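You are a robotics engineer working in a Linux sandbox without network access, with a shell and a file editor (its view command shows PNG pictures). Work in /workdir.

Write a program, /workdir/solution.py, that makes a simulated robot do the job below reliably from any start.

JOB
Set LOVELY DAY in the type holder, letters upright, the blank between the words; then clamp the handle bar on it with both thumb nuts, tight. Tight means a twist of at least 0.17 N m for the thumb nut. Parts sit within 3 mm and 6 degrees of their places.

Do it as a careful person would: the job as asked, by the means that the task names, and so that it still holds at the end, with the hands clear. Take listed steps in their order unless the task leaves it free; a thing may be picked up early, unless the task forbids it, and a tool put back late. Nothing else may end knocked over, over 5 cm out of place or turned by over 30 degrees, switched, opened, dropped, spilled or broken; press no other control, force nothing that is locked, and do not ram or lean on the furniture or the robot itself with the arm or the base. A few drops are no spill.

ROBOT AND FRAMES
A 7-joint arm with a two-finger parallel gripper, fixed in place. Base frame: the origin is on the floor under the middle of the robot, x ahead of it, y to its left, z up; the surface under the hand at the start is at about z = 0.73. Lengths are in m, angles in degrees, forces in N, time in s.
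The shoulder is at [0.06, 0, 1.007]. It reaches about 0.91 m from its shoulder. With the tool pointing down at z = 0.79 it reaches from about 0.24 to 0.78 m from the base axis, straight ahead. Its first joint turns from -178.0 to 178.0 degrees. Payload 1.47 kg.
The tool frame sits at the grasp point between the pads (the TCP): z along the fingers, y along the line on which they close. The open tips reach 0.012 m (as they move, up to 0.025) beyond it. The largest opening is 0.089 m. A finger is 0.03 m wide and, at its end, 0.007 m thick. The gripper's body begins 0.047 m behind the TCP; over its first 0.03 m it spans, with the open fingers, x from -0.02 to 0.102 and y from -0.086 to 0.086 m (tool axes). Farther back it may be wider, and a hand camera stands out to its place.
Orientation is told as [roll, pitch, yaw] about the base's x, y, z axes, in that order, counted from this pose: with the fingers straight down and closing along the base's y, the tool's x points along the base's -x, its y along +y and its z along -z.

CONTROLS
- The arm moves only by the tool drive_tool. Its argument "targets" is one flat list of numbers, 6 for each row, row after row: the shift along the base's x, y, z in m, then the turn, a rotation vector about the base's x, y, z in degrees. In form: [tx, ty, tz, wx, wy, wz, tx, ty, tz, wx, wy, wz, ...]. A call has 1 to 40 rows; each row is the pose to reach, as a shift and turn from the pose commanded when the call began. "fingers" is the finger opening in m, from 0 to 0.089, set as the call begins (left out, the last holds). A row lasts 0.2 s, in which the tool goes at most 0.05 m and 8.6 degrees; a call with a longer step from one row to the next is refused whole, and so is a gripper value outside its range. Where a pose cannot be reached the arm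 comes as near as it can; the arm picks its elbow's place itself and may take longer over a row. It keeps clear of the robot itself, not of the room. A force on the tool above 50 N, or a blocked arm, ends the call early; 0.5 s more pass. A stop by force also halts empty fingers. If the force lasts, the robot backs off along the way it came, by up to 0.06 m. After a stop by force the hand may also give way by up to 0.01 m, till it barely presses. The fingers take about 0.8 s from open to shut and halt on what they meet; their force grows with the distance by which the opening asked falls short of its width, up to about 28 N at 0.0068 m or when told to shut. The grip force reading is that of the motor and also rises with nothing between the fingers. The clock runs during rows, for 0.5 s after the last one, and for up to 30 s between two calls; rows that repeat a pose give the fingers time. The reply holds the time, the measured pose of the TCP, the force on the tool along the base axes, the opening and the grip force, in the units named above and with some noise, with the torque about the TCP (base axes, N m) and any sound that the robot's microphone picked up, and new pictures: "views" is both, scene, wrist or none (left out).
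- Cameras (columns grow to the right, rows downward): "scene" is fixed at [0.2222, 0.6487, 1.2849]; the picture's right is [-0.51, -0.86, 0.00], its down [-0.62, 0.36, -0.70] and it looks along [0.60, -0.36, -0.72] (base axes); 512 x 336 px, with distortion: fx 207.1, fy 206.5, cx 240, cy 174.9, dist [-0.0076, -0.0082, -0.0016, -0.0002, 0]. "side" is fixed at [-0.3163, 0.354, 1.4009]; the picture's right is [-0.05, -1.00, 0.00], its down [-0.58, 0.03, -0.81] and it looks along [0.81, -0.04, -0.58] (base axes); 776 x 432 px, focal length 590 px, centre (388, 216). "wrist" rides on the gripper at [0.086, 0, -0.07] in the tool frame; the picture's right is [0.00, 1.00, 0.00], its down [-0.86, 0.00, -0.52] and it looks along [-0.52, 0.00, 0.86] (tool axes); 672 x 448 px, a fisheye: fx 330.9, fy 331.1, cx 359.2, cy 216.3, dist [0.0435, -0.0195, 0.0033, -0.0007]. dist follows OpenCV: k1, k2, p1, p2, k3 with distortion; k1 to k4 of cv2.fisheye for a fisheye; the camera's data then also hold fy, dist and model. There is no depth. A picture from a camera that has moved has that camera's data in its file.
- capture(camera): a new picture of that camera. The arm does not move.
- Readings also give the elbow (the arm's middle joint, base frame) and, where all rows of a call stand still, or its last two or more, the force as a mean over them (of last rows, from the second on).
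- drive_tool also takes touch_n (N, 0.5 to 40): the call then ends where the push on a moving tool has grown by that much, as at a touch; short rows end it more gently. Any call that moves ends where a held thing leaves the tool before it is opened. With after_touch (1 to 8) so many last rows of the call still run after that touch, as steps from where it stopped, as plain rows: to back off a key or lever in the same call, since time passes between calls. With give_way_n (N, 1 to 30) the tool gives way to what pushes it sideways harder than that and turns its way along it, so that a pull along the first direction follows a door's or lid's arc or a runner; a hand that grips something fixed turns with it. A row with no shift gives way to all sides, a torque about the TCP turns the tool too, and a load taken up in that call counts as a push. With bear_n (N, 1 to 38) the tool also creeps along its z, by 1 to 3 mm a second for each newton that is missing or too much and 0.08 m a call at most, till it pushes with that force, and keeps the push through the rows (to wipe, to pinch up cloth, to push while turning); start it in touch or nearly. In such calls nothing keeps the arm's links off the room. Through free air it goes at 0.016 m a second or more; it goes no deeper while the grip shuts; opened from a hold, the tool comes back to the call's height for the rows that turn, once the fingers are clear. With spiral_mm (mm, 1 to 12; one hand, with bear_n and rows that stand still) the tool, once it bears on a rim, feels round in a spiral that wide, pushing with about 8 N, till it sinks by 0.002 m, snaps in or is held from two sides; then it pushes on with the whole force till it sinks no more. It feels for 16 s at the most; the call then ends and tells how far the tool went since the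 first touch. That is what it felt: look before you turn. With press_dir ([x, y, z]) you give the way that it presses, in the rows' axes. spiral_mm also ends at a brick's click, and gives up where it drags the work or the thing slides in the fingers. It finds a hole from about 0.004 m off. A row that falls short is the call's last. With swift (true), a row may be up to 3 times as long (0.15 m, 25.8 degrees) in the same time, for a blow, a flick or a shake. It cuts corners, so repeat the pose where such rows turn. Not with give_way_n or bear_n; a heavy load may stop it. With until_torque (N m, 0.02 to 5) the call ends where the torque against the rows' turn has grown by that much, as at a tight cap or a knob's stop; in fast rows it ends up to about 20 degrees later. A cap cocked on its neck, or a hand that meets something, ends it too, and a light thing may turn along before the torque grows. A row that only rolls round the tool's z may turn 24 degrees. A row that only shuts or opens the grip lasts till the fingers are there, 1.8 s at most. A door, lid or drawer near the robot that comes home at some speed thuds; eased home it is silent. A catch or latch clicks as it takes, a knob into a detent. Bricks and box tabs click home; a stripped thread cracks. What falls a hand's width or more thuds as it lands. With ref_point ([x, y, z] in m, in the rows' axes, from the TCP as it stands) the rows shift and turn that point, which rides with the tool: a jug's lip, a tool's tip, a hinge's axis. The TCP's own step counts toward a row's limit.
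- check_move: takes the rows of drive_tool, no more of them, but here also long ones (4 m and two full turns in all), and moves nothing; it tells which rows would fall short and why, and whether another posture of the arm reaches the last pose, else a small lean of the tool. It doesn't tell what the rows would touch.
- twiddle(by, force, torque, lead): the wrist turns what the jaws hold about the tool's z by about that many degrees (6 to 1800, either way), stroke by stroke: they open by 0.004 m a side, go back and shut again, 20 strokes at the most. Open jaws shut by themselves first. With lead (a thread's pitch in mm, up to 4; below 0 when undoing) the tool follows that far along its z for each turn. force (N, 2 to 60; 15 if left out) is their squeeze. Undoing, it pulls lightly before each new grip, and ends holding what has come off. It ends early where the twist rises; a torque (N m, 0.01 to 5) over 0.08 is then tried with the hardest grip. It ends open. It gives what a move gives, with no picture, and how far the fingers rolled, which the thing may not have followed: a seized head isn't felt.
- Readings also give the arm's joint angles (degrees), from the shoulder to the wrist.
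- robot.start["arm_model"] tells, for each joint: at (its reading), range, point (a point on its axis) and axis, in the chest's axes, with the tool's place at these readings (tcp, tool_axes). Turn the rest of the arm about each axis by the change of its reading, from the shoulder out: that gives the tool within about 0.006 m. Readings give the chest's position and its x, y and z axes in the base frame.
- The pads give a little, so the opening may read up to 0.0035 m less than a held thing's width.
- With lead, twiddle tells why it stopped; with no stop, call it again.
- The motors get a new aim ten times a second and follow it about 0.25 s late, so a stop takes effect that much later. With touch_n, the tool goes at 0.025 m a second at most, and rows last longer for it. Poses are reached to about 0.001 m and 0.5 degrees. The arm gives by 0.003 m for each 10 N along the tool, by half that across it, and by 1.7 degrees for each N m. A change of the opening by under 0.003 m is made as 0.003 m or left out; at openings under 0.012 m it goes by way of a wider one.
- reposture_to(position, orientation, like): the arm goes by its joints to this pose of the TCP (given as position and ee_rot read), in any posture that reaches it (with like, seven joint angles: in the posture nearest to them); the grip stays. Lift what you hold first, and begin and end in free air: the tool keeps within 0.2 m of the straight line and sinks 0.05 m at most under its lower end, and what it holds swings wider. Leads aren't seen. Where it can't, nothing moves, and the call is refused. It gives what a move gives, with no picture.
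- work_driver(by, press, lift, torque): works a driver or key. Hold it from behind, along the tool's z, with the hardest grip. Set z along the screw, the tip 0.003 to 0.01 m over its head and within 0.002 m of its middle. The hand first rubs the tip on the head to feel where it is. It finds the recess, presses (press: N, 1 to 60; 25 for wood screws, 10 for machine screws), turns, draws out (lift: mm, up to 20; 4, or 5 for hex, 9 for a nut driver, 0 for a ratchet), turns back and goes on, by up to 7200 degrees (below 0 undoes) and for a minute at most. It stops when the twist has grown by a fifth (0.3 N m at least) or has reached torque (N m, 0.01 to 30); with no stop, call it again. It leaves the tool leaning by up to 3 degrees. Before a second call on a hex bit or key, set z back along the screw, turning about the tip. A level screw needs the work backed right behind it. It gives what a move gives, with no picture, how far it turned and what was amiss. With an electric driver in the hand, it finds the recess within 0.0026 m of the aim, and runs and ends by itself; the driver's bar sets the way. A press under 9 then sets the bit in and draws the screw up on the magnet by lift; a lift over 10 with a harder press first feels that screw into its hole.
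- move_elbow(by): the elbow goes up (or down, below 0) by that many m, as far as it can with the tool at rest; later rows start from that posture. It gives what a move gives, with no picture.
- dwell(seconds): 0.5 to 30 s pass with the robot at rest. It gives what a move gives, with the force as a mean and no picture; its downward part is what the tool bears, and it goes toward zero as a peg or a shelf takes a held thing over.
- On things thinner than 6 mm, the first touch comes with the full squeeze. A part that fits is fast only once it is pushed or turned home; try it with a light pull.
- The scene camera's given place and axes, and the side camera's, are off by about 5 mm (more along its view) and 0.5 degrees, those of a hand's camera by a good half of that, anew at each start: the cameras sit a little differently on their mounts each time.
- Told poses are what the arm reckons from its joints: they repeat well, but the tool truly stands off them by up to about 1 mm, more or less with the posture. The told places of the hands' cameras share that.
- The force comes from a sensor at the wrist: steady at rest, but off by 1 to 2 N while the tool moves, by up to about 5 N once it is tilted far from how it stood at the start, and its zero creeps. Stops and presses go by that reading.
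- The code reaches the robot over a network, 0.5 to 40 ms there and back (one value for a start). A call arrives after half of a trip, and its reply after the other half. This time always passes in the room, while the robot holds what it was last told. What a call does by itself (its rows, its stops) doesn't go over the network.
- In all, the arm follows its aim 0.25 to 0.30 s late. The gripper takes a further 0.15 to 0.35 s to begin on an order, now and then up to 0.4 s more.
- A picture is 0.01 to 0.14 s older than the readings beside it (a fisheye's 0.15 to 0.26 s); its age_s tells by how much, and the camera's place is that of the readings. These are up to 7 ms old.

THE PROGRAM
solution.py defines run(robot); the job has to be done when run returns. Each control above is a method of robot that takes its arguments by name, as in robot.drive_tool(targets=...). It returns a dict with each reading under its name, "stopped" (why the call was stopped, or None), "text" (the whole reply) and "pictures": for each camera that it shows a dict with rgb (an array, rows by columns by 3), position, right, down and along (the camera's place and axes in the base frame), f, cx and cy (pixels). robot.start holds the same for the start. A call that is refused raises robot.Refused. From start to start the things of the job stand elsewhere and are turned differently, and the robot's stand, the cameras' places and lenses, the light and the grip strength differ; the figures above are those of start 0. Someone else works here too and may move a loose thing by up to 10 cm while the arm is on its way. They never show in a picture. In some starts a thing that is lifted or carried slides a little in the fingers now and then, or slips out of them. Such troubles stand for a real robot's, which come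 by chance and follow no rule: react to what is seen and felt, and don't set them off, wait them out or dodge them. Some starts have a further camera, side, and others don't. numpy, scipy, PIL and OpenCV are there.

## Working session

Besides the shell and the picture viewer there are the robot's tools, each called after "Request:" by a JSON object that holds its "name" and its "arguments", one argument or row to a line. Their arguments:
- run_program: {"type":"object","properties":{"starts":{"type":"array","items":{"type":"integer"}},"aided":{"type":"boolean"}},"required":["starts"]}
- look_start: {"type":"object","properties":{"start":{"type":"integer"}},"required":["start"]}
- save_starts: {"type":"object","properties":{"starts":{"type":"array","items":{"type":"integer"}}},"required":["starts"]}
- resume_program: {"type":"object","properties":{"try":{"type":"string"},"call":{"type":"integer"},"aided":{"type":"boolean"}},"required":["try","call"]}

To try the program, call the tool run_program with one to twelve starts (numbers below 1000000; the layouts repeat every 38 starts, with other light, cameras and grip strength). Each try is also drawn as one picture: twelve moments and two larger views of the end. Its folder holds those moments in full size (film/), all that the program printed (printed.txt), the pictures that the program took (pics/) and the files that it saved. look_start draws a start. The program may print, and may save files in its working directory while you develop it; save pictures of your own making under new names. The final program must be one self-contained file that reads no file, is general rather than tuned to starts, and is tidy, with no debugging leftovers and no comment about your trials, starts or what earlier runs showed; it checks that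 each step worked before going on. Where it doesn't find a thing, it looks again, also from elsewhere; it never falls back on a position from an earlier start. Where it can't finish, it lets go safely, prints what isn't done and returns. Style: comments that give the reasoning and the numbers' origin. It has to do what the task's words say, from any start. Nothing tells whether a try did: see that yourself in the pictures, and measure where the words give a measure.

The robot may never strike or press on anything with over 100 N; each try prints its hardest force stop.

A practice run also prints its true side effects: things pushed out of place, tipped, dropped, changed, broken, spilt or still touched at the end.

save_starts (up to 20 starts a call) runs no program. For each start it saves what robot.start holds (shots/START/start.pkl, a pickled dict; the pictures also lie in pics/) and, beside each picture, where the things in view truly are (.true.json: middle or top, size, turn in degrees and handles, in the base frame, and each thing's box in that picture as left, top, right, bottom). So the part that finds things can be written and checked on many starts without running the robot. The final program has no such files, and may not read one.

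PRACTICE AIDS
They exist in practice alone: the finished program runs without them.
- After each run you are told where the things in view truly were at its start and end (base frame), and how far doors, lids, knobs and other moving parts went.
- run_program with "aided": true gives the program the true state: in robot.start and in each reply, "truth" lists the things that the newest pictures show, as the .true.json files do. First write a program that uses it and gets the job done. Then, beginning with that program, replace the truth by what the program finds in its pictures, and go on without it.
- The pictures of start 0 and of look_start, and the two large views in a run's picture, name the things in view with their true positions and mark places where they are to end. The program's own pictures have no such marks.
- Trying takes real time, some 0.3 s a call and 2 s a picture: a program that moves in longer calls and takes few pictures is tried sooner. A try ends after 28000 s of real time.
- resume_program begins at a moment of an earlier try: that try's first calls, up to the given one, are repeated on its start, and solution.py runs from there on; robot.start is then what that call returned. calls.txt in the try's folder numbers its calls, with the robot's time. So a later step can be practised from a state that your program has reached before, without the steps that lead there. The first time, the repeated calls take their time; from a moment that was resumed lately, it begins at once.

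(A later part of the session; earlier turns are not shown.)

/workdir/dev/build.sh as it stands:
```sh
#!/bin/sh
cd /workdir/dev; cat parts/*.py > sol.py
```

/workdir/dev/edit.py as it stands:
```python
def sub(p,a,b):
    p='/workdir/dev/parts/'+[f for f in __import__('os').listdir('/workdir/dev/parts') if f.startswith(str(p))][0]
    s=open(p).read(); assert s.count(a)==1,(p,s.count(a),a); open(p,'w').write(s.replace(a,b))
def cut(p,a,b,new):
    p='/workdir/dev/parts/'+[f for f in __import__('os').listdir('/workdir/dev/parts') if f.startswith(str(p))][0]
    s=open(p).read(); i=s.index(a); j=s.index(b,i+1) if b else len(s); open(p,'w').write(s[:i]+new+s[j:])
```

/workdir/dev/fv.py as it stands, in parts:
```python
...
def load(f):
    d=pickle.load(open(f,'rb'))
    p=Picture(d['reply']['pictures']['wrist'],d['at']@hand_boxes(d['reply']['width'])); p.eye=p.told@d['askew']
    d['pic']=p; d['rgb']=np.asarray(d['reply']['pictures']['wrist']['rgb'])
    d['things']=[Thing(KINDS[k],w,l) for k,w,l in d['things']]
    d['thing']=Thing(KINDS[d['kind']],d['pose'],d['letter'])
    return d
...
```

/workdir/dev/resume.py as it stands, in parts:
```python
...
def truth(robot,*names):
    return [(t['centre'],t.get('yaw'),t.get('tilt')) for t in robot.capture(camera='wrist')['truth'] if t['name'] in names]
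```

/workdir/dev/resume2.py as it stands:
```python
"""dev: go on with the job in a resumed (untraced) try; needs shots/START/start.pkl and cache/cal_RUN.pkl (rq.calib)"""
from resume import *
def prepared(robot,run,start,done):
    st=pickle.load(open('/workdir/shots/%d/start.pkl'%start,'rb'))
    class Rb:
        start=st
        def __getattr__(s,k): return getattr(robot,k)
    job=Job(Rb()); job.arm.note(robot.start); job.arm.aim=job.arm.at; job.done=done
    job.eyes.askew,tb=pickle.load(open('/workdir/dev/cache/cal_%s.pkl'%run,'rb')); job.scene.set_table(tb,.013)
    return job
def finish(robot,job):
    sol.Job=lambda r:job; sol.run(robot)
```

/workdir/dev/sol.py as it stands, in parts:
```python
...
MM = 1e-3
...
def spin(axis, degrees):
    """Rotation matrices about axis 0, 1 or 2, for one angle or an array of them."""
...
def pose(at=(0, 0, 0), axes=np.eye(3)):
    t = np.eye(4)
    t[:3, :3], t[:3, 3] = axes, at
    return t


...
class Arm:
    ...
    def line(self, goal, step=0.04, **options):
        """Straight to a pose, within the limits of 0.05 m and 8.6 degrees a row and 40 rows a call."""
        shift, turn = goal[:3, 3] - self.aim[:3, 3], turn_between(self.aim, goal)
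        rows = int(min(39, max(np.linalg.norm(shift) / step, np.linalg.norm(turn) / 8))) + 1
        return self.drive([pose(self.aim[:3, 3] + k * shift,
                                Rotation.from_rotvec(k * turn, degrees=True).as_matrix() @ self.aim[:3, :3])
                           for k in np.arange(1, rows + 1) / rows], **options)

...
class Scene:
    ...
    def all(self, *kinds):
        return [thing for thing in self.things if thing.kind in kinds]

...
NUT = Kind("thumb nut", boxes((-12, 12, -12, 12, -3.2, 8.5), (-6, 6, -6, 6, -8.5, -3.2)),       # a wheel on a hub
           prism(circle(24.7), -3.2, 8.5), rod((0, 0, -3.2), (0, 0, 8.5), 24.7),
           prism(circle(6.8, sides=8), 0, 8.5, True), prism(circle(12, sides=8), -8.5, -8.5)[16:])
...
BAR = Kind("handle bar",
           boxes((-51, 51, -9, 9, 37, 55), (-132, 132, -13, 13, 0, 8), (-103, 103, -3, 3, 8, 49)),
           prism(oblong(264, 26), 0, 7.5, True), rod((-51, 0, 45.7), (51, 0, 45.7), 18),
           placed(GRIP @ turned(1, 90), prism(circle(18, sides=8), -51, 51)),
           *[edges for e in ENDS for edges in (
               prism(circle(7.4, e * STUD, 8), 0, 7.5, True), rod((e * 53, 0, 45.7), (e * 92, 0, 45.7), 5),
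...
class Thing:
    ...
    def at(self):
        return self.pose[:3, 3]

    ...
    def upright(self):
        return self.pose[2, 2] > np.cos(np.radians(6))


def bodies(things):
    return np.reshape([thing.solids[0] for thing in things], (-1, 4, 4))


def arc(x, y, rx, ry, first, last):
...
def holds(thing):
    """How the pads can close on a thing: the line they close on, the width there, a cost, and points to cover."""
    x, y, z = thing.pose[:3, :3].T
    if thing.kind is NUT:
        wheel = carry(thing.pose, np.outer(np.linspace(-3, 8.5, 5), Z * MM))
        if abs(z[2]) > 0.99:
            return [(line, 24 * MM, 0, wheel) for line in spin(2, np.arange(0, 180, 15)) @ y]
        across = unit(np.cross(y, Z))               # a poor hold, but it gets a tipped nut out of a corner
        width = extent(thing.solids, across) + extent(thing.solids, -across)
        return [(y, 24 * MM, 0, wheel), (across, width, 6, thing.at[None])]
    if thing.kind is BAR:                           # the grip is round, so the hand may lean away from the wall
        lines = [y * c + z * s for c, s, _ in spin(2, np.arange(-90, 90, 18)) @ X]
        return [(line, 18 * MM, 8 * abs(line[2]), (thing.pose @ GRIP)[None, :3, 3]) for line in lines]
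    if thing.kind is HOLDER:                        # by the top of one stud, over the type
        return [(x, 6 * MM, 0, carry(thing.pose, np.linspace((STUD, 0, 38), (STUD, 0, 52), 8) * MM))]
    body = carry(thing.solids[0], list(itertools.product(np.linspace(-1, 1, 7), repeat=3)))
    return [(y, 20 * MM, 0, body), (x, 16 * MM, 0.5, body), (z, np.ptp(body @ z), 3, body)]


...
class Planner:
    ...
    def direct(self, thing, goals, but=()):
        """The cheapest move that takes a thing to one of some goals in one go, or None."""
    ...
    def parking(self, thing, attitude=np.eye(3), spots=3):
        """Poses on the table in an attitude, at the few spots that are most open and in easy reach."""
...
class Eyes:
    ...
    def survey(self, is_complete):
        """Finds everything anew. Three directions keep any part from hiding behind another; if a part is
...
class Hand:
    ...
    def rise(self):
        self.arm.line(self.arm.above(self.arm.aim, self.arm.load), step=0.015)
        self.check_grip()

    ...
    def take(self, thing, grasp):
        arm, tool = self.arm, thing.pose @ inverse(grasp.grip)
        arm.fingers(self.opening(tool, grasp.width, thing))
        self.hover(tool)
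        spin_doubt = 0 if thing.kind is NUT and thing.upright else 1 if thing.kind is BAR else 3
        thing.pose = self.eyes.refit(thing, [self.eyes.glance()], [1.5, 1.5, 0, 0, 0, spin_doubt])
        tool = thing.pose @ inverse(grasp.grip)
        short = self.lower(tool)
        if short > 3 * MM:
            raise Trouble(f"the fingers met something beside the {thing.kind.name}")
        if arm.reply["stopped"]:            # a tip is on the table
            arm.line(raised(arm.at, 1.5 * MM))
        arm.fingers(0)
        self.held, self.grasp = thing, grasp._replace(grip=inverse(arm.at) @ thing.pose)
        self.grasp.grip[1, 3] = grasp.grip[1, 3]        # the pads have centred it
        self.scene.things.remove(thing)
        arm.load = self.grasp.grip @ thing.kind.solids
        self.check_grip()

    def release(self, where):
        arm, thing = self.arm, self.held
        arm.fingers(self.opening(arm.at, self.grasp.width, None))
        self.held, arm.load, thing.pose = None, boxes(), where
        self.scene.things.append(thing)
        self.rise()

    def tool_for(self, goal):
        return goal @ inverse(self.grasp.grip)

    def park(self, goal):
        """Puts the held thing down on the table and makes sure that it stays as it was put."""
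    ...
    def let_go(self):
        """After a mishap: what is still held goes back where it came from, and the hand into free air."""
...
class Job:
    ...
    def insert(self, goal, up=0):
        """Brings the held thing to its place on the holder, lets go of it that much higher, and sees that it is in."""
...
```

```bash
cd /workdir; grep -v twists runs/057_start268/trace.txt | head -32 | cut -c1-170; sed -n '268,330p' runs/055_start268/calls.txt | awk '{printf "%s:%s:%s ",$1,int($2),substr($4,1,1)}'; sed -n '225,268p' runs/055_start268/calls.txt | awk '{printf "%s:%s:%s ",$1,int($2),substr($4,1,1)}'
```

```text
  771 SURVEY 15 holder rest block bar V A Y O D E L nut~ nut
  771 PICK nut [572.5  87.8 738.5] tilt 45 grip [-9.1  0.0 22.1] w 24
  814    refit nut m 0.72 d [-0.8  0.0  0.0] r [  0.0   0.0 -13.4] 
  818    lower short -0.2 xy [-0.9 -0.2] tilt 45 [ 0.5  0.1 -0.8] 
  822 PARK [517.2  84.3 751.0]
  829    held nut ERR [0.2 0.1 0.7] yaw 0 tilt 90/90 toolx [ 0.6 -0.4 -0.7]
  834    lower short -0.4 xy [-0.0  0.3] tilt 45 [ 0.0 -0.3 -1.0] 
  856    refit nut m 0.50 d [0.5 0.4 0.0] r [0.0 0.0 1.3] ERR [0.7 0.6 0.0] yaw 0 tilt 90/90
  856 PICK nut [517.7  84.6 742.0] tilt 54 grip [-2.7  0.0 26.9] w 24
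  868    refit nut m 0.54 d [0.3 0.1 0.0] r [-0.0 -0.0  0.6] ERR [0.9 0.7 0.0] yaw 0 tilt 90/90
  873    lower short -0.2 xy [-0.2 -0.1] tilt 54 [ 0.5  0.1 -1.1] 
  876 PARK [517.2  84.3 741.5]
  879    REFUSED [ 16.5  19.8  28.5 139.1  86.5 -58.6 -29.7] [ 20.6  15.5  18.3 132.9  56.6 -21.4   0.1] [ 27.3   7.3   0.2 119.6  -0.0  53.0  55.5] it found no way there
  882    REFUSED [ 16.9  19.8  28.1 139.4  86.2 -58.7 -29.3] [ 21.1  13.7  17.8 129.6  56.3 -16.0   0.4] [ 26.7   1.9   0.7 109.2  -0.0  68.9  55.5] it found no way there
  892    held nut ERR [ 0.3 -0.5 -0.0] yaw 0 tilt 1/0 toolx [ 0.8 -0.0 -0.6]
  897    lower short 0.3 xy [-0.4  0.3] tilt 36 [ 0.2 -0.1 -1.4] 
  918    refit nut m 0.65 d [-0.3  0.5  0.0] r [ 0.0  0.0 12.1] ERR [ 0.9 -0.3  0.5] yaw 0 tilt 0/0
  918 PICK nut [516.9  84.7 738.5] tilt 0 grip [-0.0  0.0 22.5] w 24
  930    refit nut m 0.67 d [-0.1 -0.1  0.0] r [0.0 0.0 0.0] ERR [ 0.8 -0.4  0.5] yaw 0 tilt 0/0
  935    lower short 0.0 xy [ 0.2 -0.2] tilt 0 [ 0.4 -0.2 -0.9] 
  941    held nut ERR [0.5 0.6 0.5] yaw 0 tilt 0/0 toolx [-0.6  0.8 -0.0]
  941    refit holder m 0.46 d [ 0.7 -0.6  0.0] r [0.0 0.0 0.0] ERR [ 1.4 -0.9  0.0] yaw -0 tilt 0/0
  943    lower short -0.5 xy [-0.6  0.3] tilt 0 [ 0.3  0.0 -1.3] 
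  945    lower short 4.0 xy [0.0 0.3] tilt 0 [ 0.6 -0.3 -1.2] stopped in row 5: the force on the tool 
  946    lower short 0.5 xy [-0.3 -0.6] tilt 0 [ 0.4 -0.1 -1.3] 
  948    lower short 1.3 xy [-0.2 -0.5] tilt 0 [ 0.5 -0.5 -0.5] stopped in row 5: the force on the tool 
  952    refit nut m 0.64 d [-1.7  0.8  0.0] r [0.0 0.0 0.0] ERR [ 0.7 -0.4 -0.0] yaw 0 tilt 0/0
  952    stroke tilt 0 half 45
  958    refit nut m 0.57 d [-1.7  1.3  0.0] r [0.0 0.0 0.0] ERR [-0.7  1.2  0.5] yaw 0 tilt 0/0
  960    lower short -0.8 xy [-0.7 -0.1] tilt 0 [ 0.3  0.0 -0.7] 
 1044 TURNED -1 1859 0.10 {'step': 90} 0.03 maxF 3.2 
 1044    stroke tilt 0 half 45
268:489:d 269:491:d 270:492:d 271:494:r 272:496:r 273:497:r 274:499:r 275:500:d 276:502:r 277:503:r 278:505:r 279:506:r 280:508:r 281:509:d 282:512:d 283:513:r 284:515:d 285:516:d 286:519:d 287:520:d 288:522:d 289:522:d 290:524:r 291:525:r 292:527:r 293:528:r 294:529:r 295:531:r 296:532:d 297:534:d 298:537:d 299:538:d 300:539:d 301:540:d 302:545:d 303:546:r 304:547:d 305:552:d 306:553:d 307:555:d 308:556:d 309:557:d 310:559:d 311:560:r 312:562:r 313:563:r 314:564:d 315:566:r 316:567:r 317:568:d 318:570:r 319:571:d 320:572:r 321:574:d 322:575:r 323:576:d 324:578:r 325:580:r 326:581:d 327:583:r 328:584:r 329:585:d 330:587:r 225:419:d 226:421:d 227:422:r 228:424:r 229:426:r 230:427:r 231:429:d 232:431:d 233:433:d 234:434:d 235:436:d 236:437:d 237:438:d 238:440:r 239:441:r 240:442:r 241:444:d 242:446:d 243:448:d 244:449:d 245:451:r 246:453:r 247:454:d 248:457:d 249:458:d 250:460:d 251:461:d 252:462:d 253:463:d 254:465:d 255:466:d 256:467:r 257:469:r 258:472:d 259:474:d 260:476:d 261:477:d 262:479:r 263:480:r 264:483:d 265:485:d 266:487:d 267:488:d 268:489:d 
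```

```bash
cd /workdir/dev && cat > /tmp/e7.py <<'EOF'
import sys; sys.path.insert(0,'/workdir/dev')
from edit import *
sub(50,'''        return self.pose[2, 2] > np.cos(np.radians(6))
''','''        return self.pose[2, 2] > np.cos(np.radians(6))

    @property
    def round(self):
        """Whether it is alike from all sides, as a nut is on either of its faces."""
        return self.kind is NUT and abs(self.pose[2, 2]) > 0.99
''')
sub(65,"        if abs(z[2]) > 0.99:\n","        if thing.round:\n")
sub(70,"spin_doubt = 0 if thing.kind is NUT and thing.upright else 1","spin_doubt = 0 if thing.round else 1")
sub(70,'''        self.scene.things.append(thing)
        self.rise()
''','''        self.scene.things.append(thing)
        if abs(arm.at[2, 1]) > 0.7:         # the hand lies on its side, with one finger under the thing
            arm.line(arm.aim @ pose(-35 * MM * Z), step=0.01, touch_n=10)
        self.rise()
''')
EOF
python3 /tmp/e7.py; sh build.sh; cat > ../solution.py <<'EOF'
import sys; sys.path.insert(0,'/workdir/dev')
from resume2 import *
def run(robot):
    job=prepared(robot,'055_start268',268,0)
    job.eyes.survey(job.take_stock)
    bar=job.scene.all(BAR)[0]
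    goals=[g for roll in (80,-80) for g in job.planner.parking(bar,spin(0,roll),3)]
    m=job.planner.direct(bar,goals); print('move',m and (m.cost,m.goal))
    job.hand.take(bar,m.grasp); job.hand.rise()
    try: job.hand.park(m.goal)
    except Trouble as t: print(t); job.hand.let_go()
    print('toppled at clock',job.arm.reply['clock'],truth(robot,'handle bar'))
    try: job.eyes.survey(job.take_stock)
    except Trouble as t: print(t)
EOF
ls ../runs/055_start268/pics/{285,293,297,303,309,315,321,326,337,342,346}_wrist.png >/dev/null && python3 - <<'EOF'
from PIL import Image
import json
ims=[Image.open(f'/workdir/runs/055_start268/pics/{n}_wrist.png').convert('RGB').resize((210,140)) for n in (285,293,297,303,309,315,321,326,337,342,346,356)]
W=Image.new('RGB',(1260,280))
for i,im in enumerate(ims): W.paste(im,(i%6*210,i//6*140))
W.save('/workdir/dev/v268b.png')
print([k for k in json.load(open('/workdir/runs/055_start268/pics/285_wrist.json'))])
EOF
```

```text
['position', 'right', 'down', 'along', 'f', 'cx', 'cy', 'fy', 'dist', 'model', 'age_s']
```

View /workdir/dev/v268b.png

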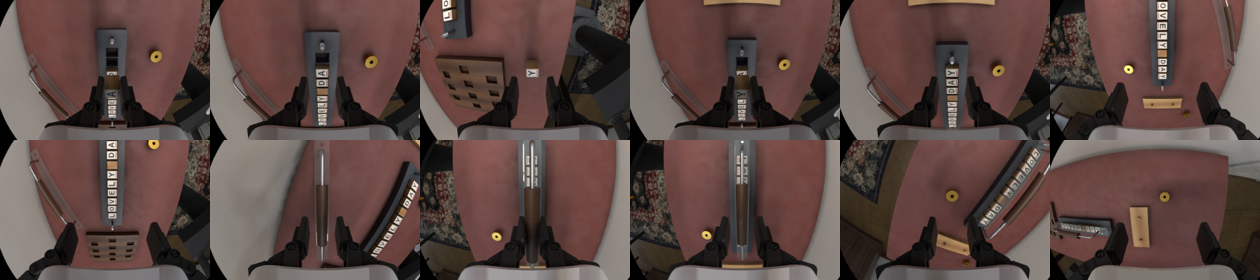

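```bash
cd /workdir && cat solution.py && wc -l dev/sol.py dev/sol_050.py && ls dev/parts && cat dev/resume2.py
```

```text
import sys; sys.path.insert(0,'/workdir/dev')
from resume2 import *
def run(robot):
    job=prepared(robot,'055_start268',268,0)
    job.eyes.survey(job.take_stock)
    bar=job.scene.all(BAR)[0]
    goals=[g for roll in (80,-80) for g in job.planner.parking(bar,spin(0,roll),3)]
    m=job.planner.direct(bar,goals); print('move',m and (m.cost,m.goal))
    job.hand.take(bar,m.grasp); job.hand.rise()
    try: job.hand.park(m.goal)
    except Trouble as t: print(t); job.hand.let_go()
    print('toppled at clock',job.arm.reply['clock'],truth(robot,'handle bar'))
    try: job.eyes.survey(job.take_stock)
    except Trouble as t: print(t)
  1732 dev/sol.py
  1696 dev/sol_050.py
  3428 total
10_geometry.py
20_picture.py
30_arm.py
40_table.py
50_parts.py
55_fit.py
60_survey.py
65_plan.py
70_job.py
80_job.py
"""dev: go on with the job in a resumed (untraced) try; needs shots/START/start.pkl and cache/cal_RUN.pkl (rq.calib)"""
from resume import *
def prepared(robot,run,start,done):
    st=pickle.load(open('/workdir/shots/%d/start.pkl'%start,'rb'))
    class Rb:
        start=st
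        def __getattr__(s,k): return getattr(robot,k)
    job=Job(Rb()); job.arm.note(robot.start); job.arm.aim=job.arm.at; job.done=done
    job.eyes.askew,tb=pickle.load(open('/workdir/dev/cache/cal_%s.pkl'%run,'rb')); job.scene.set_table(tb,.013)
    return job
def finish(robot,job):
    sol.Job=lambda r:job; sol.run(robot)
```

```bash
cd /workdir && diff dev/sol_050.py dev/sol.py
```

```text
240a241
> @functools.lru_cache(256)
564a566,569
>     def on_table(self, where):
>         """A pose shifted up or down until the part rests on the table."""
>         return raised(where, TABLE + extent(where @ self.solids, -Z))
> 
611a617,621
>     @property
>     def round(self):
>         """Whether it is alike from all sides, as a nut is on either of its faces."""
>         return self.kind is NUT and abs(self.pose[2, 2]) > 0.99
> 
877a888,894
> def settle_nut(where):
>     """A nut is round, so its y is taken level. Its fitted height is 2 mm in doubt, which the table's is not."""
>     where = levelled(where)
>     lying = NUT.on_table(where)
>     return lying if where[2, 3] < lying[2, 3] + 3 * MM else where
> 
> 
906,908c923
<             gap = -extent(where @ kind.solids, -Z) - TABLE
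<             where = raised(where, -gap) if kind is NUT and where[2, 2] > 0.99 and gap < 3 * MM else where
<             things.append(Thing(NUT, levelled(where)) if kind is NUT else name_block(where, pictures, solids))
---
>             things.append(Thing(NUT, settle_nut(where)) if kind is NUT else name_block(where, pictures, solids))
953,954c968,972
<         lines = spin(2, np.arange(0, 180, 15)) @ X if abs(z[2]) > 0.99 else [y]
<         return [(line, 24 * MM, 0, wheel) for line in lines]
---
>         if thing.round:
>             return [(line, 24 * MM, 0, wheel) for line in spin(2, np.arange(0, 180, 15)) @ y]
>         across = unit(np.cross(y, Z))               # a poor hold, but it gets a tipped nut out of a corner
>         width = extent(thing.solids, across) + extent(thing.solids, -across)
>         return [(y, 24 * MM, 0, wheel), (across, width, 6, thing.at[None])]
956,957c974,975
<         middle = (thing.pose @ GRIP)[None, :3, 3]
<         return [(y * c + z * s, 18 * MM, 8 * abs(s), middle) for c, s, _ in spin(2, [0, 18, -18, 36, -36]) @ X]
---
>         lines = [y * c + z * s for c, s, _ in spin(2, np.arange(-90, 90, 18)) @ X]
>         return [(line, 18 * MM, 8 * abs(line[2]), (thing.pose @ GRIP)[None, :3, 3]) for line in lines]
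981c999
<         offsets, bites = range(-9, 10, 3), (11, 9, 7, 5)
---
>         offsets, bites = range(-12, 13, 3), (11, 9, 7, 5)
1003a1022,1023
>         if -extent(hand, -Z) < TABLE + 1.5 * MM:
>             return np.inf
1005c1025
<         if -extent(hand, -Z) < TABLE + 1.5 * MM or to_wall < 5 * MM:
---
>         if to_wall < 5 * MM:
1032a1053,1054
>         ups = np.reshape([goal.pose[2, :3] for goal in goals], (-1, 3))
>         lean = np.radians(70 if thing.kind is BAR and not thing.upright else 60)        # the most for the hand
1036c1058
<             fitting = [goal for goal in goals if (goal.pose @ inverse(grasp.grip))[2, 2] < -0.5]
---
>             fitting = list(itertools.compress(goals, ups @ grasp.grip[2, :3] < -np.cos(lean)))
1067a1090,1108
>     def stages(self, thing, goals):
>         """Pairs of stops on the table and of what is to be reached from there, the most direct ones first."""
>         def stops(attitudes, spots=1):
>             drops = (0, 3, 6, 9) if thing.kind is NUT and not thing.upright else (0,)   # tilted tips reach below a nut
>             return [Goal(cost + drop ** 2 / 6, raised(where, drop * MM)) for attitude in attitudes
>                     for cost, where in self.parking(thing, attitude, spots) for drop in drops]
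> 
>         standing = stops(spin(0, [0, 180] if thing.kind is BLANK else [0]), 3)
>         yield standing, goals
>         if thing.upright:
>             return
>         if thing.kind is BAR:               # the hand can't turn it all the way, but it rights itself from 35 degrees
>             nearer = stops(spin(0, [22, -22]), 3)
>             yield nearer, []
>         else:
>             nearer = stops([spin(axis, turn) for axis in (0, 1) for turn in (90, -90)])
>             yield nearer, standing
>         yield stops([thing.pose[:3, :3]]), standing + nearer
> 
1076,1083c1117
<         standing = self.parking(thing)
<         if thing.kind is NUT and not thing.upright:         # a short drop lets the tilted fingers take more of it
<             standing += [Goal(cost + 1, raised(where, 3 * MM)) for cost, where in standing]
<         if thing.kind is BLANK:
<             standing += [Goal(cost, where @ turned(0, 180)) for cost, where in standing]
<         sides = [] if thing.kind is BAR else [spin(axis, turn) for axis in (0, 1) for turn in (90, -90)]
<         lying = [goal for side in sides if not thing.upright for goal in self.parking(thing, side, 1)]
<         for stops, onward in ((standing, goals), (lying, standing)):
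---
>         for stops, onward in self.stages(thing, goals):
1088c1122
<                 if not onward or self.direct(Thing(thing.kind, move.goal), onward, (thing, *but)):
---
>                 if not onward or self.direct(Thing(thing.kind, thing.kind.on_table(move.goal)), onward, (thing, *but)):
1354c1388
<         spin_doubt = 0 if thing.kind is NUT and thing.upright else 1 if thing.kind is BAR else 3
---
>         spin_doubt = 0 if thing.round else 1 if thing.kind is BAR else 3
1373a1408,1409
>         if abs(arm.at[2, 1]) > 0.7:         # the hand lies on its side, with one finger under the thing
>             arm.line(arm.aim @ pose(-35 * MM * Z), step=0.01, touch_n=10)
1386c1422
<         self.release(raised(goal, TABLE + extent(goal @ thing.kind.solids, -Z)))
---
>         self.release(thing.kind.on_table(goal))
```

Request:
{"name": "resume_program", "arguments": {
  "try": "055_start268",
  "call": 281,
  "aided": true
}}

```text
start 268: the program crashed; ended at 569 s after 39 calls; force stops 0; side effects: none; picture: runs/058_start268/film.png
truly, at the start (base frame, m): type holder middle [0.553, 0.246, 0.756], turned -45.0 degrees; letter block middle [0.39, 0.275, 0.747], turned 58.0 degrees; letter block middle [0.326, 0.277, 0.747], turned -40.0 degrees; letter block middle [0.273, 0.492, 0.747], turned -27.0 degrees; blank block middle [0.447, 0.181, 0.745], turned 69.0 degrees; letter block middle [0.276, 0.286, 0.747], turned -55.0 degrees; letter block middle [0.576, 0.304, 0.747], turned 153.0 degrees; letter block middle [0.422, 0.22, 0.747], turned 25.0 degrees; letter block middle [0.456, 0.251, 0.747], turned -34.0 degrees; letter block middle [0.239, 0.335, 0.747], turned 103.0 degrees; letter block middle [0.446, 0.568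, 0.747], turned -161.0 degrees; handle bar middle [0.634, 0.376, 0.757], turned -22.0 degrees; thumb nut middle [0.547, 0.126, 0.738], turned 136.0 degrees; thumb nut middle [0.824, 0.106, 0.738], turned -174.0 degrees; type rest middle [0.373, 0.426, 0.739], turned -45.0 degrees
truly, at the end (base frame, m): type holder middle [0.553, 0.246, 0.756], turned -45.0 degrees; letter block middle [0.603, 0.197, 0.748], turned -45.0 degrees; letter block middle [0.617, 0.182, 0.748], turned -45.0 degrees; letter block middle [0.532, 0.267, 0.748], turned -45.0 degrees; blank block middle [0.574, 0.225, 0.749], turned -45.0 degrees; letter block middle [0.49, 0.309, 0.748], turned -45.0 degrees; letter block middle [0.589, 0.211, 0.748], turned -45.0 degrees; letter block middle [0.504, 0.295, 0.748], turned -45.0 degrees; letter block middle [0.561, 0.238, 0.748], turned -45.0 degrees; letter block middle [0.518, 0.281, 0.748], turned -45.0 degrees; letter block middle [0.546, 0.253, 0.748], turned -45.0 degrees; handle bar middle [0.634, 0.376, 0.757], turned -22.0 degrees; thumb nut middle [0.547, 0.126, 0.738], turned 136.0 degrees; thumb nut middle [0.824, 0.106, 0.738], turned -174.0 degrees; type rest middle [0.373, 0.426, 0.739], turned -45.0 degrees; tall trunk card middle [-0.124, 0.678, 0.843], turned -45.0 degrees
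move None
Traceback (most recent call last):
  File "solution.py", line 9, in run
    job.hand.take(bar,m.grasp); job.hand.rise()
                      ^^^^^^^
AttributeError: 'NoneType' object has no attribute 'grasp'
```

```bash
cd /workdir && sed -n 690,945p dev/sol.py
```

```text
    return pattern(picture.sample(picture.ink, spread_out(poses, FACE))) @ label_pattern(letter, FACE)


def label_shows(where, picture, solids=boxes()):
    face = carry(where, np.c_[oblong(13, 17), np.full(4, TALL / 2 + 1)] * MM)
    return unit(picture.eye[:3, 3] - face[0]) @ where[:3, 2] > 0.4 and picture.sees(face, solids).all()


def climb(score, start, spread, axes=np.eye(3), rounds=12):
    """The best pose near start, and its score, by a random search that narrows round its best tries.

    The spread gives the doubt about the shifts along three axes (mm) and the turns about them.
    """
    def poses(steps):
        steps = steps * spread
        out = np.tile(start, (len(steps), 1, 1))
        out[:, :3, :3] = Rotation.from_rotvec(steps[:, 3:] @ axes.T, degrees=True).as_matrix() @ start[:3, :3]
        out[:, :3, 3] += steps[:, :3] @ axes.T * MM
        return out
    dice, mean, scatter = np.random.default_rng(0), np.zeros(6), np.eye(6)
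    for _ in range(rounds):
        steps = dice.multivariate_normal(np.zeros(6), scatter, 16 * np.count_nonzero(spread))
        best = steps[np.argsort(-score(poses(mean + steps)))[:len(steps) // 6]]
        mean, scatter = mean + best.mean(0), 0.25 * scatter + 0.75 * best.T @ best / len(best)
    found = poses(mean[None])
    return found[0], score(found)[0]


def matcher(thing, pictures, solids=boxes(), most=5):
    """A score for poses of a thing near its present one, from the pictures that show most of it."""
    views = []
    for picture in pictures:
        if thing.letter and label_shows(thing.pose, picture, solids):
            views.append((3 * picture.detail(thing.at), picture, None))
        else:
            seen = picture.sees(carry(thing.pose, thing.kind.edges[:, :3]), solids)
            views.append((seen.mean() * picture.detail(thing.at) * (seen.mean() > 0.15), picture, seen))
    views = [view for view in sorted(views, key=lambda view: -view[0])[:most] if view[0] > 0]

    def score(poses):
        total = np.zeros(len(poses))
        for weight, picture, seen in views:
            total += weight * (label_match(thing.letter, poses, picture) if seen is None
                               else edge_match(thing.kind.edges[seen], poses, picture))
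        return total / (sum(view[0] for view in views) or 1)
    return score


# ---------------------------------------------------------------- finding the parts

def against_table(scene, picture, points):
    """Which points a picture shows in front of the table or the wall; the floor is coloured like wood and brass."""
    eye = picture.eye[:3, 3]
    behind = carry(inverse(scene.table), eye + (points - eye) * ((TABLE - eye[2]) / (points[..., 2:] - eye[2])))
    return (abs(behind[..., 0]) < HALF[0]) & (behind[..., 1] > -HALF[1])


def sight_labels(picture, scene, holders):
    """The standing letter blocks in one picture: bright spots and the holder's pockets, matched with each letter."""
    grid = table_grid(scene.table, 2 * MM, TALL * MM, 0.02)
    blue = picture.sample(picture.blue, grid)
    bright = ndimage.gaussian_filter(blue, 3)
    spots = grid[(bright == ndimage.maximum_filter(bright, 7)) & (bright > ndimage.grey_opening(bright, 17) + 0.15)]
    spots = np.vstack([spots] + [carry(t.pose, lattice(POCKETS, [0], TALL)[0] * MM) for t in holders])
    spots = spots[picture.sees(spots) & (picture.detail(spots) > 1)]
    disc = lattice(np.arange(-12, 13), np.arange(-12, 13)).reshape(-1, 3) * MM
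    disc = disc[np.linalg.norm(disc, axis=1) < 12 * MM]
    shifts = lattice(np.arange(-4, 5), np.arange(-4, 5)).reshape(-1, 1, 3) * MM
    turns = spin(2, np.arange(0, 360, 10))
    patterns = np.array([label_pattern(letter, disc @ turns) for letter in LABELS])
    found = []
    for spot in spots:
        likeness = patterns @ pattern(picture.sample(picture.ink, spot + shifts + disc)).T
        letter, turn, shift = np.unravel_index(likeness.argmax(), likeness.shape)
        thing = Thing(LETTER, pose(spot + shifts[shift, 0] - TALL / 2 * MM * Z, turns[turn]), list(LABELS)[letter])
        if likeness.max() > 0.6 and label_shows(thing.pose, picture):
            thing.pose, match = climb(matcher(thing, [picture]), thing.pose, [0.5, 0.5, 0, 0, 0, 4], rounds=7)
            if match > 0.8:
                found.append((match, thing, picture))
    return found


def group_labels(pictures, scene, holders=()):
    """The sightings (thing, picture) of each standing letter block, the best one first."""
    groups = []
    sightings = [s for picture in pictures for s in sight_labels(picture, scene, holders)]
    for _, thing, picture in sorted(sightings, key=lambda s: -s[0]):
        near = [g for g in groups if apart(g[0][0].pose, thing.pose) < 15 * MM]
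        if not near:
            groups.append([(thing, picture)])
        elif np.linalg.norm(turn_between(near[0][0][0].pose, thing.pose)) < 10:
            near[0].append((thing, picture))
    return groups


def calibrate(groups):
    """How the camera sits askew on its mount: the pose that makes all sightings of each label agree."""
    def askew(x):
        return pose(x[:3] * MM, Rotation.from_rotvec(x[3:], degrees=True).as_matrix())

    def misfit(x):
        out = [x / [3, 3, 3, 0.3, 0.3, 0.3] * 0.2]          # the told doubts, against 0.2 mm for a sighting
        for sightings in groups:
            eyes = np.array([p.told @ askew(x) for _, p in sightings])
            rays = np.array([eye[:3, :3] @ carry(inverse(p.eye), t.at + TALL / 2 * MM * Z)
                             for eye, (t, p) in zip(eyes, sightings)])
            spots = eyes[:, :3, 3] + rays * ((TABLE + TALL * MM - eyes[:, 2, 3]) / rays[:, 2])[:, None]
            out.append((spots - spots.mean(0))[:, :2].ravel() / MM)
        return np.concatenate(out)
    return askew(least_squares(misfit, np.zeros(6), loss="soft_l1", f_scale=0.4).x)


def read_label(thing, pictures, solids=boxes()):
    """Gives a letter block the letter, and the one of its two headings, that its label matches best."""
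    pictures = [p for p in pictures if label_shows(thing.pose, p, solids)]
    fits = []
    for letter, turn in itertools.product(LABELS, (0, 180)):
        guess = Thing(LETTER, thing.pose @ turned(2, turn), letter)
        score = matcher(guess, pictures, most=3)
        fits.append((score(guess.pose[None])[0], score, guess))
    fits = [(*climb(score, guess.pose, [0.5, 0.5, 0, 0, 0, 2], guess.pose[:3, :3], rounds=6), guess.letter)
            for _, score, guess in sorted(fits, key=lambda fit: -fit[0])[:3]]
    where, match, letter = max(fits, key=lambda fit: fit[1])
    thing.pose, thing.letter = (where, letter) if match > 0.7 else (thing.pose, None)


def settle_height(thing, picture, pictures):
    """Moves a sighted letter along its line of sight, if other pictures show that it stands on something."""
    ray = thing.at + TALL / 2 * MM * Z - picture.eye[:3, 3]
    poses = np.array([pose(ray / ray[2] * up * MM) @ thing.pose for up in range(36)])
    scores = matcher(thing, [p for p in pictures if label_shows(thing.pose, p)])(poses)
    if scores.max() > scores[:3].max() + 0.1:
        thing.pose = poses[scores.argmax()]


def find_long_parts(scene, pictures):
    """Holder, type rest and nut block by their tops; the bar by its grip: on the table, the rest or the holder."""
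    things = []
    for kind, materials, length, width, heights in (
            (HOLDER, ["slate"], 264, 52, [20]), (REST, ["brown"], 160, 170, [18]), (NUT_BLOCK, ["wood"], 130, 50, [12]),
            (BAR, ["brown", "wood"], 100, 18, [46, 46 + 18, 46 + MOUNTED])):
        fits = []
        for height in heights:
            grid = table_grid(scene.table, 2 * MM, height * MM)
            votes = vote(pictures, masks_of(pictures, *materials), grid, says=functools.partial(against_table, scene))
            where, share = fit_oblong(grid, votes, length, width)
            if share > 0.25:
                where = raised(where, -heights[0] * MM)
                fits.append(climb(matcher(Thing(kind, where), pictures), where, [1.5, 1.5, 0, 0, 0, 1.2]))
        if fits:
            where, match = max(fits, key=lambda fit: fit[1])
            if kind is BAR:                 # it may have slipped from the fingers and lie askew on something
                askew, better = climb(matcher(Thing(kind, where), pictures), where, [1.5, 1.5, 3, 2, 2, 0.5])
                where = askew if better > match + 0.04 else where
            things.append(Thing(kind, where))
    return things


ATTITUDES = np.array([np.eye(3), spin(0, 180), spin(0, 90), spin(1, 90)])    # on either end, on either side


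def fit_loose(kind, seed, pictures, masks, solids):
    """The pose of a nut or of a block's wood near a seed, and its match. Many poses are drawn by lot; those
    that lie best within the outlines in all pictures are judged by their edges and improved."""
    steps = np.arange(-30, 31, 2) * MM
    hull = vote(pictures, masks, seed + np.stack(np.meshgrid(steps, steps, steps, indexing="ij"), 3))
    score = matcher(Thing(kind, pose(seed)), pictures, solids)
    dice, count, fits = np.random.default_rng(0), 20000, []
    for leaning in (False, True):
        tries = np.tile(np.eye(4), (count, 1, 1))
        tries[:, :3, 3] = seed + dice.normal(0, [3, 3, 6], (count, 3)) * MM
        tries[:, :3, :3] = (Rotation.random(count, dice).as_matrix() if leaning else
                            spin(2, dice.uniform(0, 360, count)) @ dice.choice(ATTITUDES, count))
        points = spread_out(tries, 0.93 * kind.edges[::4, :3])
        inside = ndimage.map_coordinates(hull, ((points - seed) / MM / 2 + 15).T, order=0).mean(0)
        tries = tries[np.argsort((points[..., 2].min(1) < TABLE - MM) - inside)[:1000]]
        spread = np.array([1, 1, 1, 5 * leaning, 5 * leaning, 5])
        rough = [climb(score, t, spread, rounds=5) for t in tries[np.argsort(-score(tries))[:6]]]
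        fits.append(climb(score, max(rough, key=lambda fit: fit[1])[0], spread / 2))
    return fits[int(fits[1][1] > fits[0][1] + 0.03)]        # more freedom always fits a little better


def name_block(wood, pictures, solids):
    """A letter block has its label on one end of the wood and its rubber on the other; the blank has neither."""
    solids = np.concatenate([solids, wood @ BLANK.solids])
    label = np.c_[oblong(12, 16), np.full(4, 15.5)] * MM
    rubber = np.c_[np.vstack([oblong(12, 16), oblong(6, 17), oblong(13, 8)]), np.full(12, -17)] * MM
    ends = [wood, wood @ turned(0, 180)]
    signs = [vote(pictures, masks_of(pictures, "white"), carry(end, label), solids).mean()
             + 2 * vote(pictures, masks_of(pictures, "rubber"), carry(end, rubber), solids).mean() for end in ends]
    if max(signs) < 0.25:
        return Thing(BLANK, max(ends, key=lambda end: end[2, 2]))
    thing = Thing(LETTER, ends[np.argmax(signs)] @ pose((0, 0, (15 - TALL / 2) * MM)))
    if thing.upright:
        read_label(thing, pictures)
    return thing


def settle_nut(where):
    """A nut is round, so its y is taken level. Its fitted height is 2 mm in doubt, which the table's is not."""
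    where = levelled(where)
    lying = NUT.on_table(where)
    return lying if where[2, 3] < lying[2, 3] + 3 * MM else where


def find_loose(scene, pictures, things, kind, material, count):
    """Adds nuts or blocks wherever the pictures agree on their material and nothing known explains it."""
    def says(picture, points):
        known = picture.masks["white"].copy()
        for thing in things:
            if thing.kind in ((NUT,) if kind is NUT else (NUT, LETTER, BLANK, NUT_BLOCK)):
                known |= picture.outline(carry(thing.pose, thing.kind.edges[:, :3]))
        on_stud = points[..., 2] > TABLE + 50 * MM
        return (against_table(scene, picture, points) | on_stud) * picture.sample(~known, points)

    grid = np.array([table_grid(scene.table, 3 * MM, h * MM) for h in (8, 15, 22, 29, 58)])
    worth = np.ones(grid.shape[:3], bool)
    worth[-1] = False
    for holder in (t for t in things if t.kind is HOLDER and kind is NUT):
        worth[-1] = np.linalg.norm(abs(carry(inverse(holder.pose), grid[-1])[..., :2]) - [STUD * MM, 0], axis=2) < 0.02
    masks = masks_of(pictures, material)
    outlines = masks if kind is NUT else masks_of(pictures, material, "rubber", "white")
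    for _ in range(count + 2):
        votes = np.zeros(worth.shape)
        votes[worth] = vote(pictures, masks, grid[worth], says=says)
        worth &= votes > 0.15
        votes = ndimage.gaussian_filter(votes, (0, 2, 2))
        if count <= 0 or votes.max() < 0.35:
            break
        seed = grid.reshape(-1, 3)[votes.argmax()]
        solids = bodies(things)
        where, match = fit_loose(kind, seed, pictures, outlines, solids)
        if match > 0.42 and all(apart(where, t.pose) > 12 * MM for t in things if t.kind in (NUT, LETTER, BLANK)):
            things.append(Thing(NUT, settle_nut(where)) if kind is NUT else name_block(where, pictures, solids))
            count -= 1
        else:
            worth &= np.linalg.norm(grid - seed, axis=3) > 15 * MM


def find_seated_blank(pictures, holder):
    """Between letters, little of the blank shows but its top, so each pocket is searched for that."""
    seats = [holder.pose @ pose(np.array([x, 0, TYPE_HEIGHT - 15]) * MM) for x in POCKETS]
    top = np.c_[oblong(10, 14), np.full(4, 15)] * MM
    return [Thing(BLANK, seat) for seat in seats
            if vote(pictures, masks_of(pictures, "wood"), carry(seat, top)).min() > 0.6]


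def find_things(scene, pictures):
    things = find_long_parts(scene, pictures)
    holders = [t for t in things if t.kind is HOLDER]
    for (thing, picture), *more in group_labels(pictures, scene, holders):
        witnessed = any(t.letter == thing.letter and p is not picture for t, p in more) and thing.letter
        settle_height(thing, picture, pictures)
        if all(apart(thing.pose, t.pose) > 12 * MM for t in things if t.kind is LETTER):
            read_label(thing, pictures, bodies(things))
            thing.letter = thing.letter or witnessed
```

```bash
cd /workdir && sed -n 515,680p dev/sol.py
```

```text
# ---------------------------------------------------------------- the parts
# Sizes are in mm, measured in pictures. A part's origin is its middle, or for the long parts the middle of its foot.

def edge(a, b, faces=(Z, -Z), radius=0):
    """An edge as rows of point, direction, the normals of the faces that meet in it, and a rod's radius."""
    a, b = np.multiply([a, b], MM)
    length = np.linalg.norm(b - a)
    count = int(np.sqrt(length / MM) * 1.2) + 1
    return np.array([[*(a + k * (b - a)), *unit(b - a), *faces[0], *faces[1], radius * MM]
                     for k in (np.arange(count) + 0.5) / count])


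def prism(corners, foot, top, rim_only=False):
    """Edges of an upright prism, from its corners in counter-clockwise order."""
    corners = np.c_[corners, np.zeros(len(corners))]
    nexts = np.roll(corners, -1, 0)
    out = unit(np.cross(nexts - corners, Z))
    edges = [edge(a + top * Z, b + top * Z, (Z, Z if rim_only else n)) for a, b, n in zip(corners, nexts, out)]
    if not rim_only:
        edges += [edge(a + foot * Z, b + foot * Z, (-Z, n)) for a, b, n in zip(corners, nexts, out)]
        if len(corners) == 4:
            edges += [edge(a + foot * Z, a + top * Z, n) for a, *n in zip(corners, out, np.roll(out, 1, 0))]
    return np.vstack(edges)


def oblong(length, width, x=0):
    return np.array([(-1, -1), (1, -1), (1, 1), (-1, 1)]) * [length / 2, width / 2] + [x, 0]


def circle(diameter, x=0, sides=16):
    return spin(2, np.arange(sides) * 360 / sides)[:, :2, 0] * diameter / 2 + [x, 0]


def rod(a, b, diameter):
    return np.vstack([edge(a, b, radius=side * diameter / 2) for side in (1, -1)])


def placed(where, edges):
    vectors = edges[:, :12].reshape(-1, 4, 3) @ where[:3, :3].T
    vectors[:, 0] += where[:3, 3]
    return np.c_[vectors.reshape(-1, 12), edges[:, 12]]


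class Kind:
    """The first of the solids is the body. The others hide little: they are thin or, like the bar's plate, clear."""

    def __init__(self, name, solids, *edges):
        self.name, self.solids, self.edges = name, solids, np.vstack(edges)

    def on_table(self, where):
        """A pose shifted up or down until the part rests on the table."""
        return raised(where, TABLE + extent(where @ self.solids, -Z))


ENDS = (-1, 1)
STUD = 119                                  # the studs stand this far from the holder's middle
TYPE_HEIGHT = 34.5                          # the top of a block that is seated in its pocket
MOUNTED = 35                                # height of the bar's plate when it lies on the letters
POCKETS = np.arange(-90, 91, 20)
TALL = 33.5                                 # a letter block: 30 of wood on 3.5 of rubber
LETTER = Kind("letter block", boxes((-8, 8, -10, 10, -TALL / 2, TALL / 2)),
              prism(oblong(16, 20), TALL / 2 - 30, TALL / 2))
BLANK = Kind("blank block", boxes((-8, 8, -10, 10, -15, 15)), prism(oblong(16, 20), -15, 15))
NUT = Kind("thumb nut", boxes((-12, 12, -12, 12, -3.2, 8.5), (-6, 6, -6, 6, -8.5, -3.2)),       # a wheel on a hub
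           prism(circle(24.7), -3.2, 8.5), rod((0, 0, -3.2), (0, 0, 8.5), 24.7),
           prism(circle(6.8, sides=8), 0, 8.5, True), prism(circle(12, sides=8), -8.5, -8.5)[16:])
HOLDER = Kind("type holder",
              boxes((-132, 132, -26, 26, 0, 20.3), *[(e * STUD - 3, e * STUD + 3, -3, 3, 20, 52) for e in ENDS]),
              prism(oblong(264, 52), 0, 20.3), *[prism(oblong(18.2, 22.2, x), 0, 20.3, True) for x in POCKETS],
              *[rod((e * STUD, 0, 22), (e * STUD, 0, 50), 6) for e in ENDS])
GRIP = pose((0, 0, 45.7 * MM))              # the middle of the bar's grip
BAR = Kind("handle bar",
           boxes((-51, 51, -9, 9, 37, 55), (-132, 132, -13, 13, 0, 8), (-103, 103, -3, 3, 8, 49)),
           prism(oblong(264, 26), 0, 7.5, True), rod((-51, 0, 45.7), (51, 0, 45.7), 18),
           placed(GRIP @ turned(1, 90), prism(circle(18, sides=8), -51, 51)),
           *[edges for e in ENDS for edges in (
               prism(circle(7.4, e * STUD, 8), 0, 7.5, True), rod((e * 53, 0, 45.7), (e * 92, 0, 45.7), 5),
               rod((e * 100, 0, 10), (e * 100, 0, 38), 5))])
REST = Kind("type rest", boxes((-80, 80, -85, 85, 0, 18)), prism(oblong(160, 170), 0, 18))
NUT_BLOCK = Kind("nut block",
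                 boxes((-65, 65, -25, 25, 0, 12), *[(e * 35 - 3, e * 35 + 3, -3, 3, 12, 22) for e in ENDS]),
                 prism(oblong(130, 50), 0, 12))


class Thing:
    def __init__(self, kind, where, letter=None):
        self.kind, self.pose, self.letter = kind, where, letter

    @property
    def solids(self):
        return self.pose @ self.kind.solids

    @property
    def at(self):
        return self.pose[:3, 3]

    @property
    def upright(self):
        return self.pose[2, 2] > np.cos(np.radians(6))

    @property
    def round(self):
        """Whether it is alike from all sides, as a nut is on either of its faces."""
        return self.kind is NUT and abs(self.pose[2, 2]) > 0.99


def bodies(things):
    return np.reshape([thing.solids[0] for thing in things], (-1, 4, 4))


def arc(x, y, rx, ry, first, last):
    return [(x + rx * c, y + ry * s) for c, s in spin(2, np.linspace(first, last, 16))[:, :2, 0]]


# The labels' type: height of the letter, width of its strokes, and the strokes, about the label's middle.
STROKES = {
    "L": (12, 2.3, [[(-2.9, 9), (-2.9, -4.05), (3.7, -4.05)]]),
    "O": (10.4, 1.8, [arc(0, 1.05, 3.9, 4.15, 0, 360)]),
    "V": (10.7, 2.1, [[(-4.4, 7.4), (0, -4), (4.4, 7.4)]]),
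    "E": (10.7, 1.9, [[(3.5, 5.45), (-3.1, 5.45), (-3.1, -3.45), (3.7, -3.45)], [(-3.1, 1.1), (3.2, 1.1)]]),
    "Y": (10.7, 2.1, [[(-4.3, 7.4), (0, 0.6), (4.3, 7.4)], [(0, 0.6), (0, -6)]]),
    "D": (10, 1.9, [[(-0.2, 5.15), (-3.1, 5.15), (-3.1, -3.15)] + arc(-0.2, 1, 3.9, 4.15, -90, 90)]),
    "A": (10.1, 2.0, [[(-4.3, -5), (0, 5.8), (4.3, -5)], [(-2.3, -0.7), (2.3, -0.7)]]),
}


def draw_label(height, stroke, lines):
    """The white label with its letter and the line under it, on a dark ground, at 10 pixels to the mm."""
    def pixels(points):
        return np.int32(np.round(np.add(points, 13) * 10))
    mm = np.arange(261) / 10 - 13
    ink = cv2.polylines(np.zeros((261, 261), np.uint8), [pixels(p) for p in lines], False, 1, int(stroke * 10))
    ink[abs(mm - 1) > height / 2] = 0
    cv2.rectangle(ink, pixels((-5.6, -7.9)), pixels((5.6, -6.9)), 1, -1)
    paper = np.outer(abs(mm) < 9.5, abs(mm) < 7.5)
    return cv2.GaussianBlur(np.float32(paper & (ink == 0)), (0, 0), 4.5)


LABELS = {letter: draw_label(*design) for letter, design in STROKES.items()}
FACE = lattice(np.linspace(-8.4, 8.4, 22), np.linspace(-10.2, 10.2, 27), TALL / 2).reshape(-1, 3) * MM


def pattern(values):
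    """Values without their mean and scale: the dot product of two patterns is their correlation."""
    return unit(values - values.mean(-1, keepdims=True))


def label_pattern(letter, points):
    return pattern(lookup(LABELS[letter], points[..., :2] / (1.012 * MM) * 10 + 130))    # the print is 1.2 % larger


# ---------------------------------------------------------------- fitting a part to pictures

def spread_out(poses, points):
    """Points of a part for each of many poses."""
    return points @ poses[:, :3, :3].swapaxes(1, 2) + poses[:, None, :3, 3]


def edge_match(edges, poses, picture):
    """For each pose, the mean contrast (0 to 1) across those edges of a part that face the camera."""
    point, along, face, other_face, radius = np.split(edges, [3, 6, 9, 12], axis=1)
    eye = np.einsum("kji,kj->ki", poses[:, :3, :3], picture.eye[:3, 3] - poses[:, :3, 3])
    view = eye[:, None] - point
    facing = np.maximum((view * face).sum(2), (view * other_face).sum(2)) > 0
```

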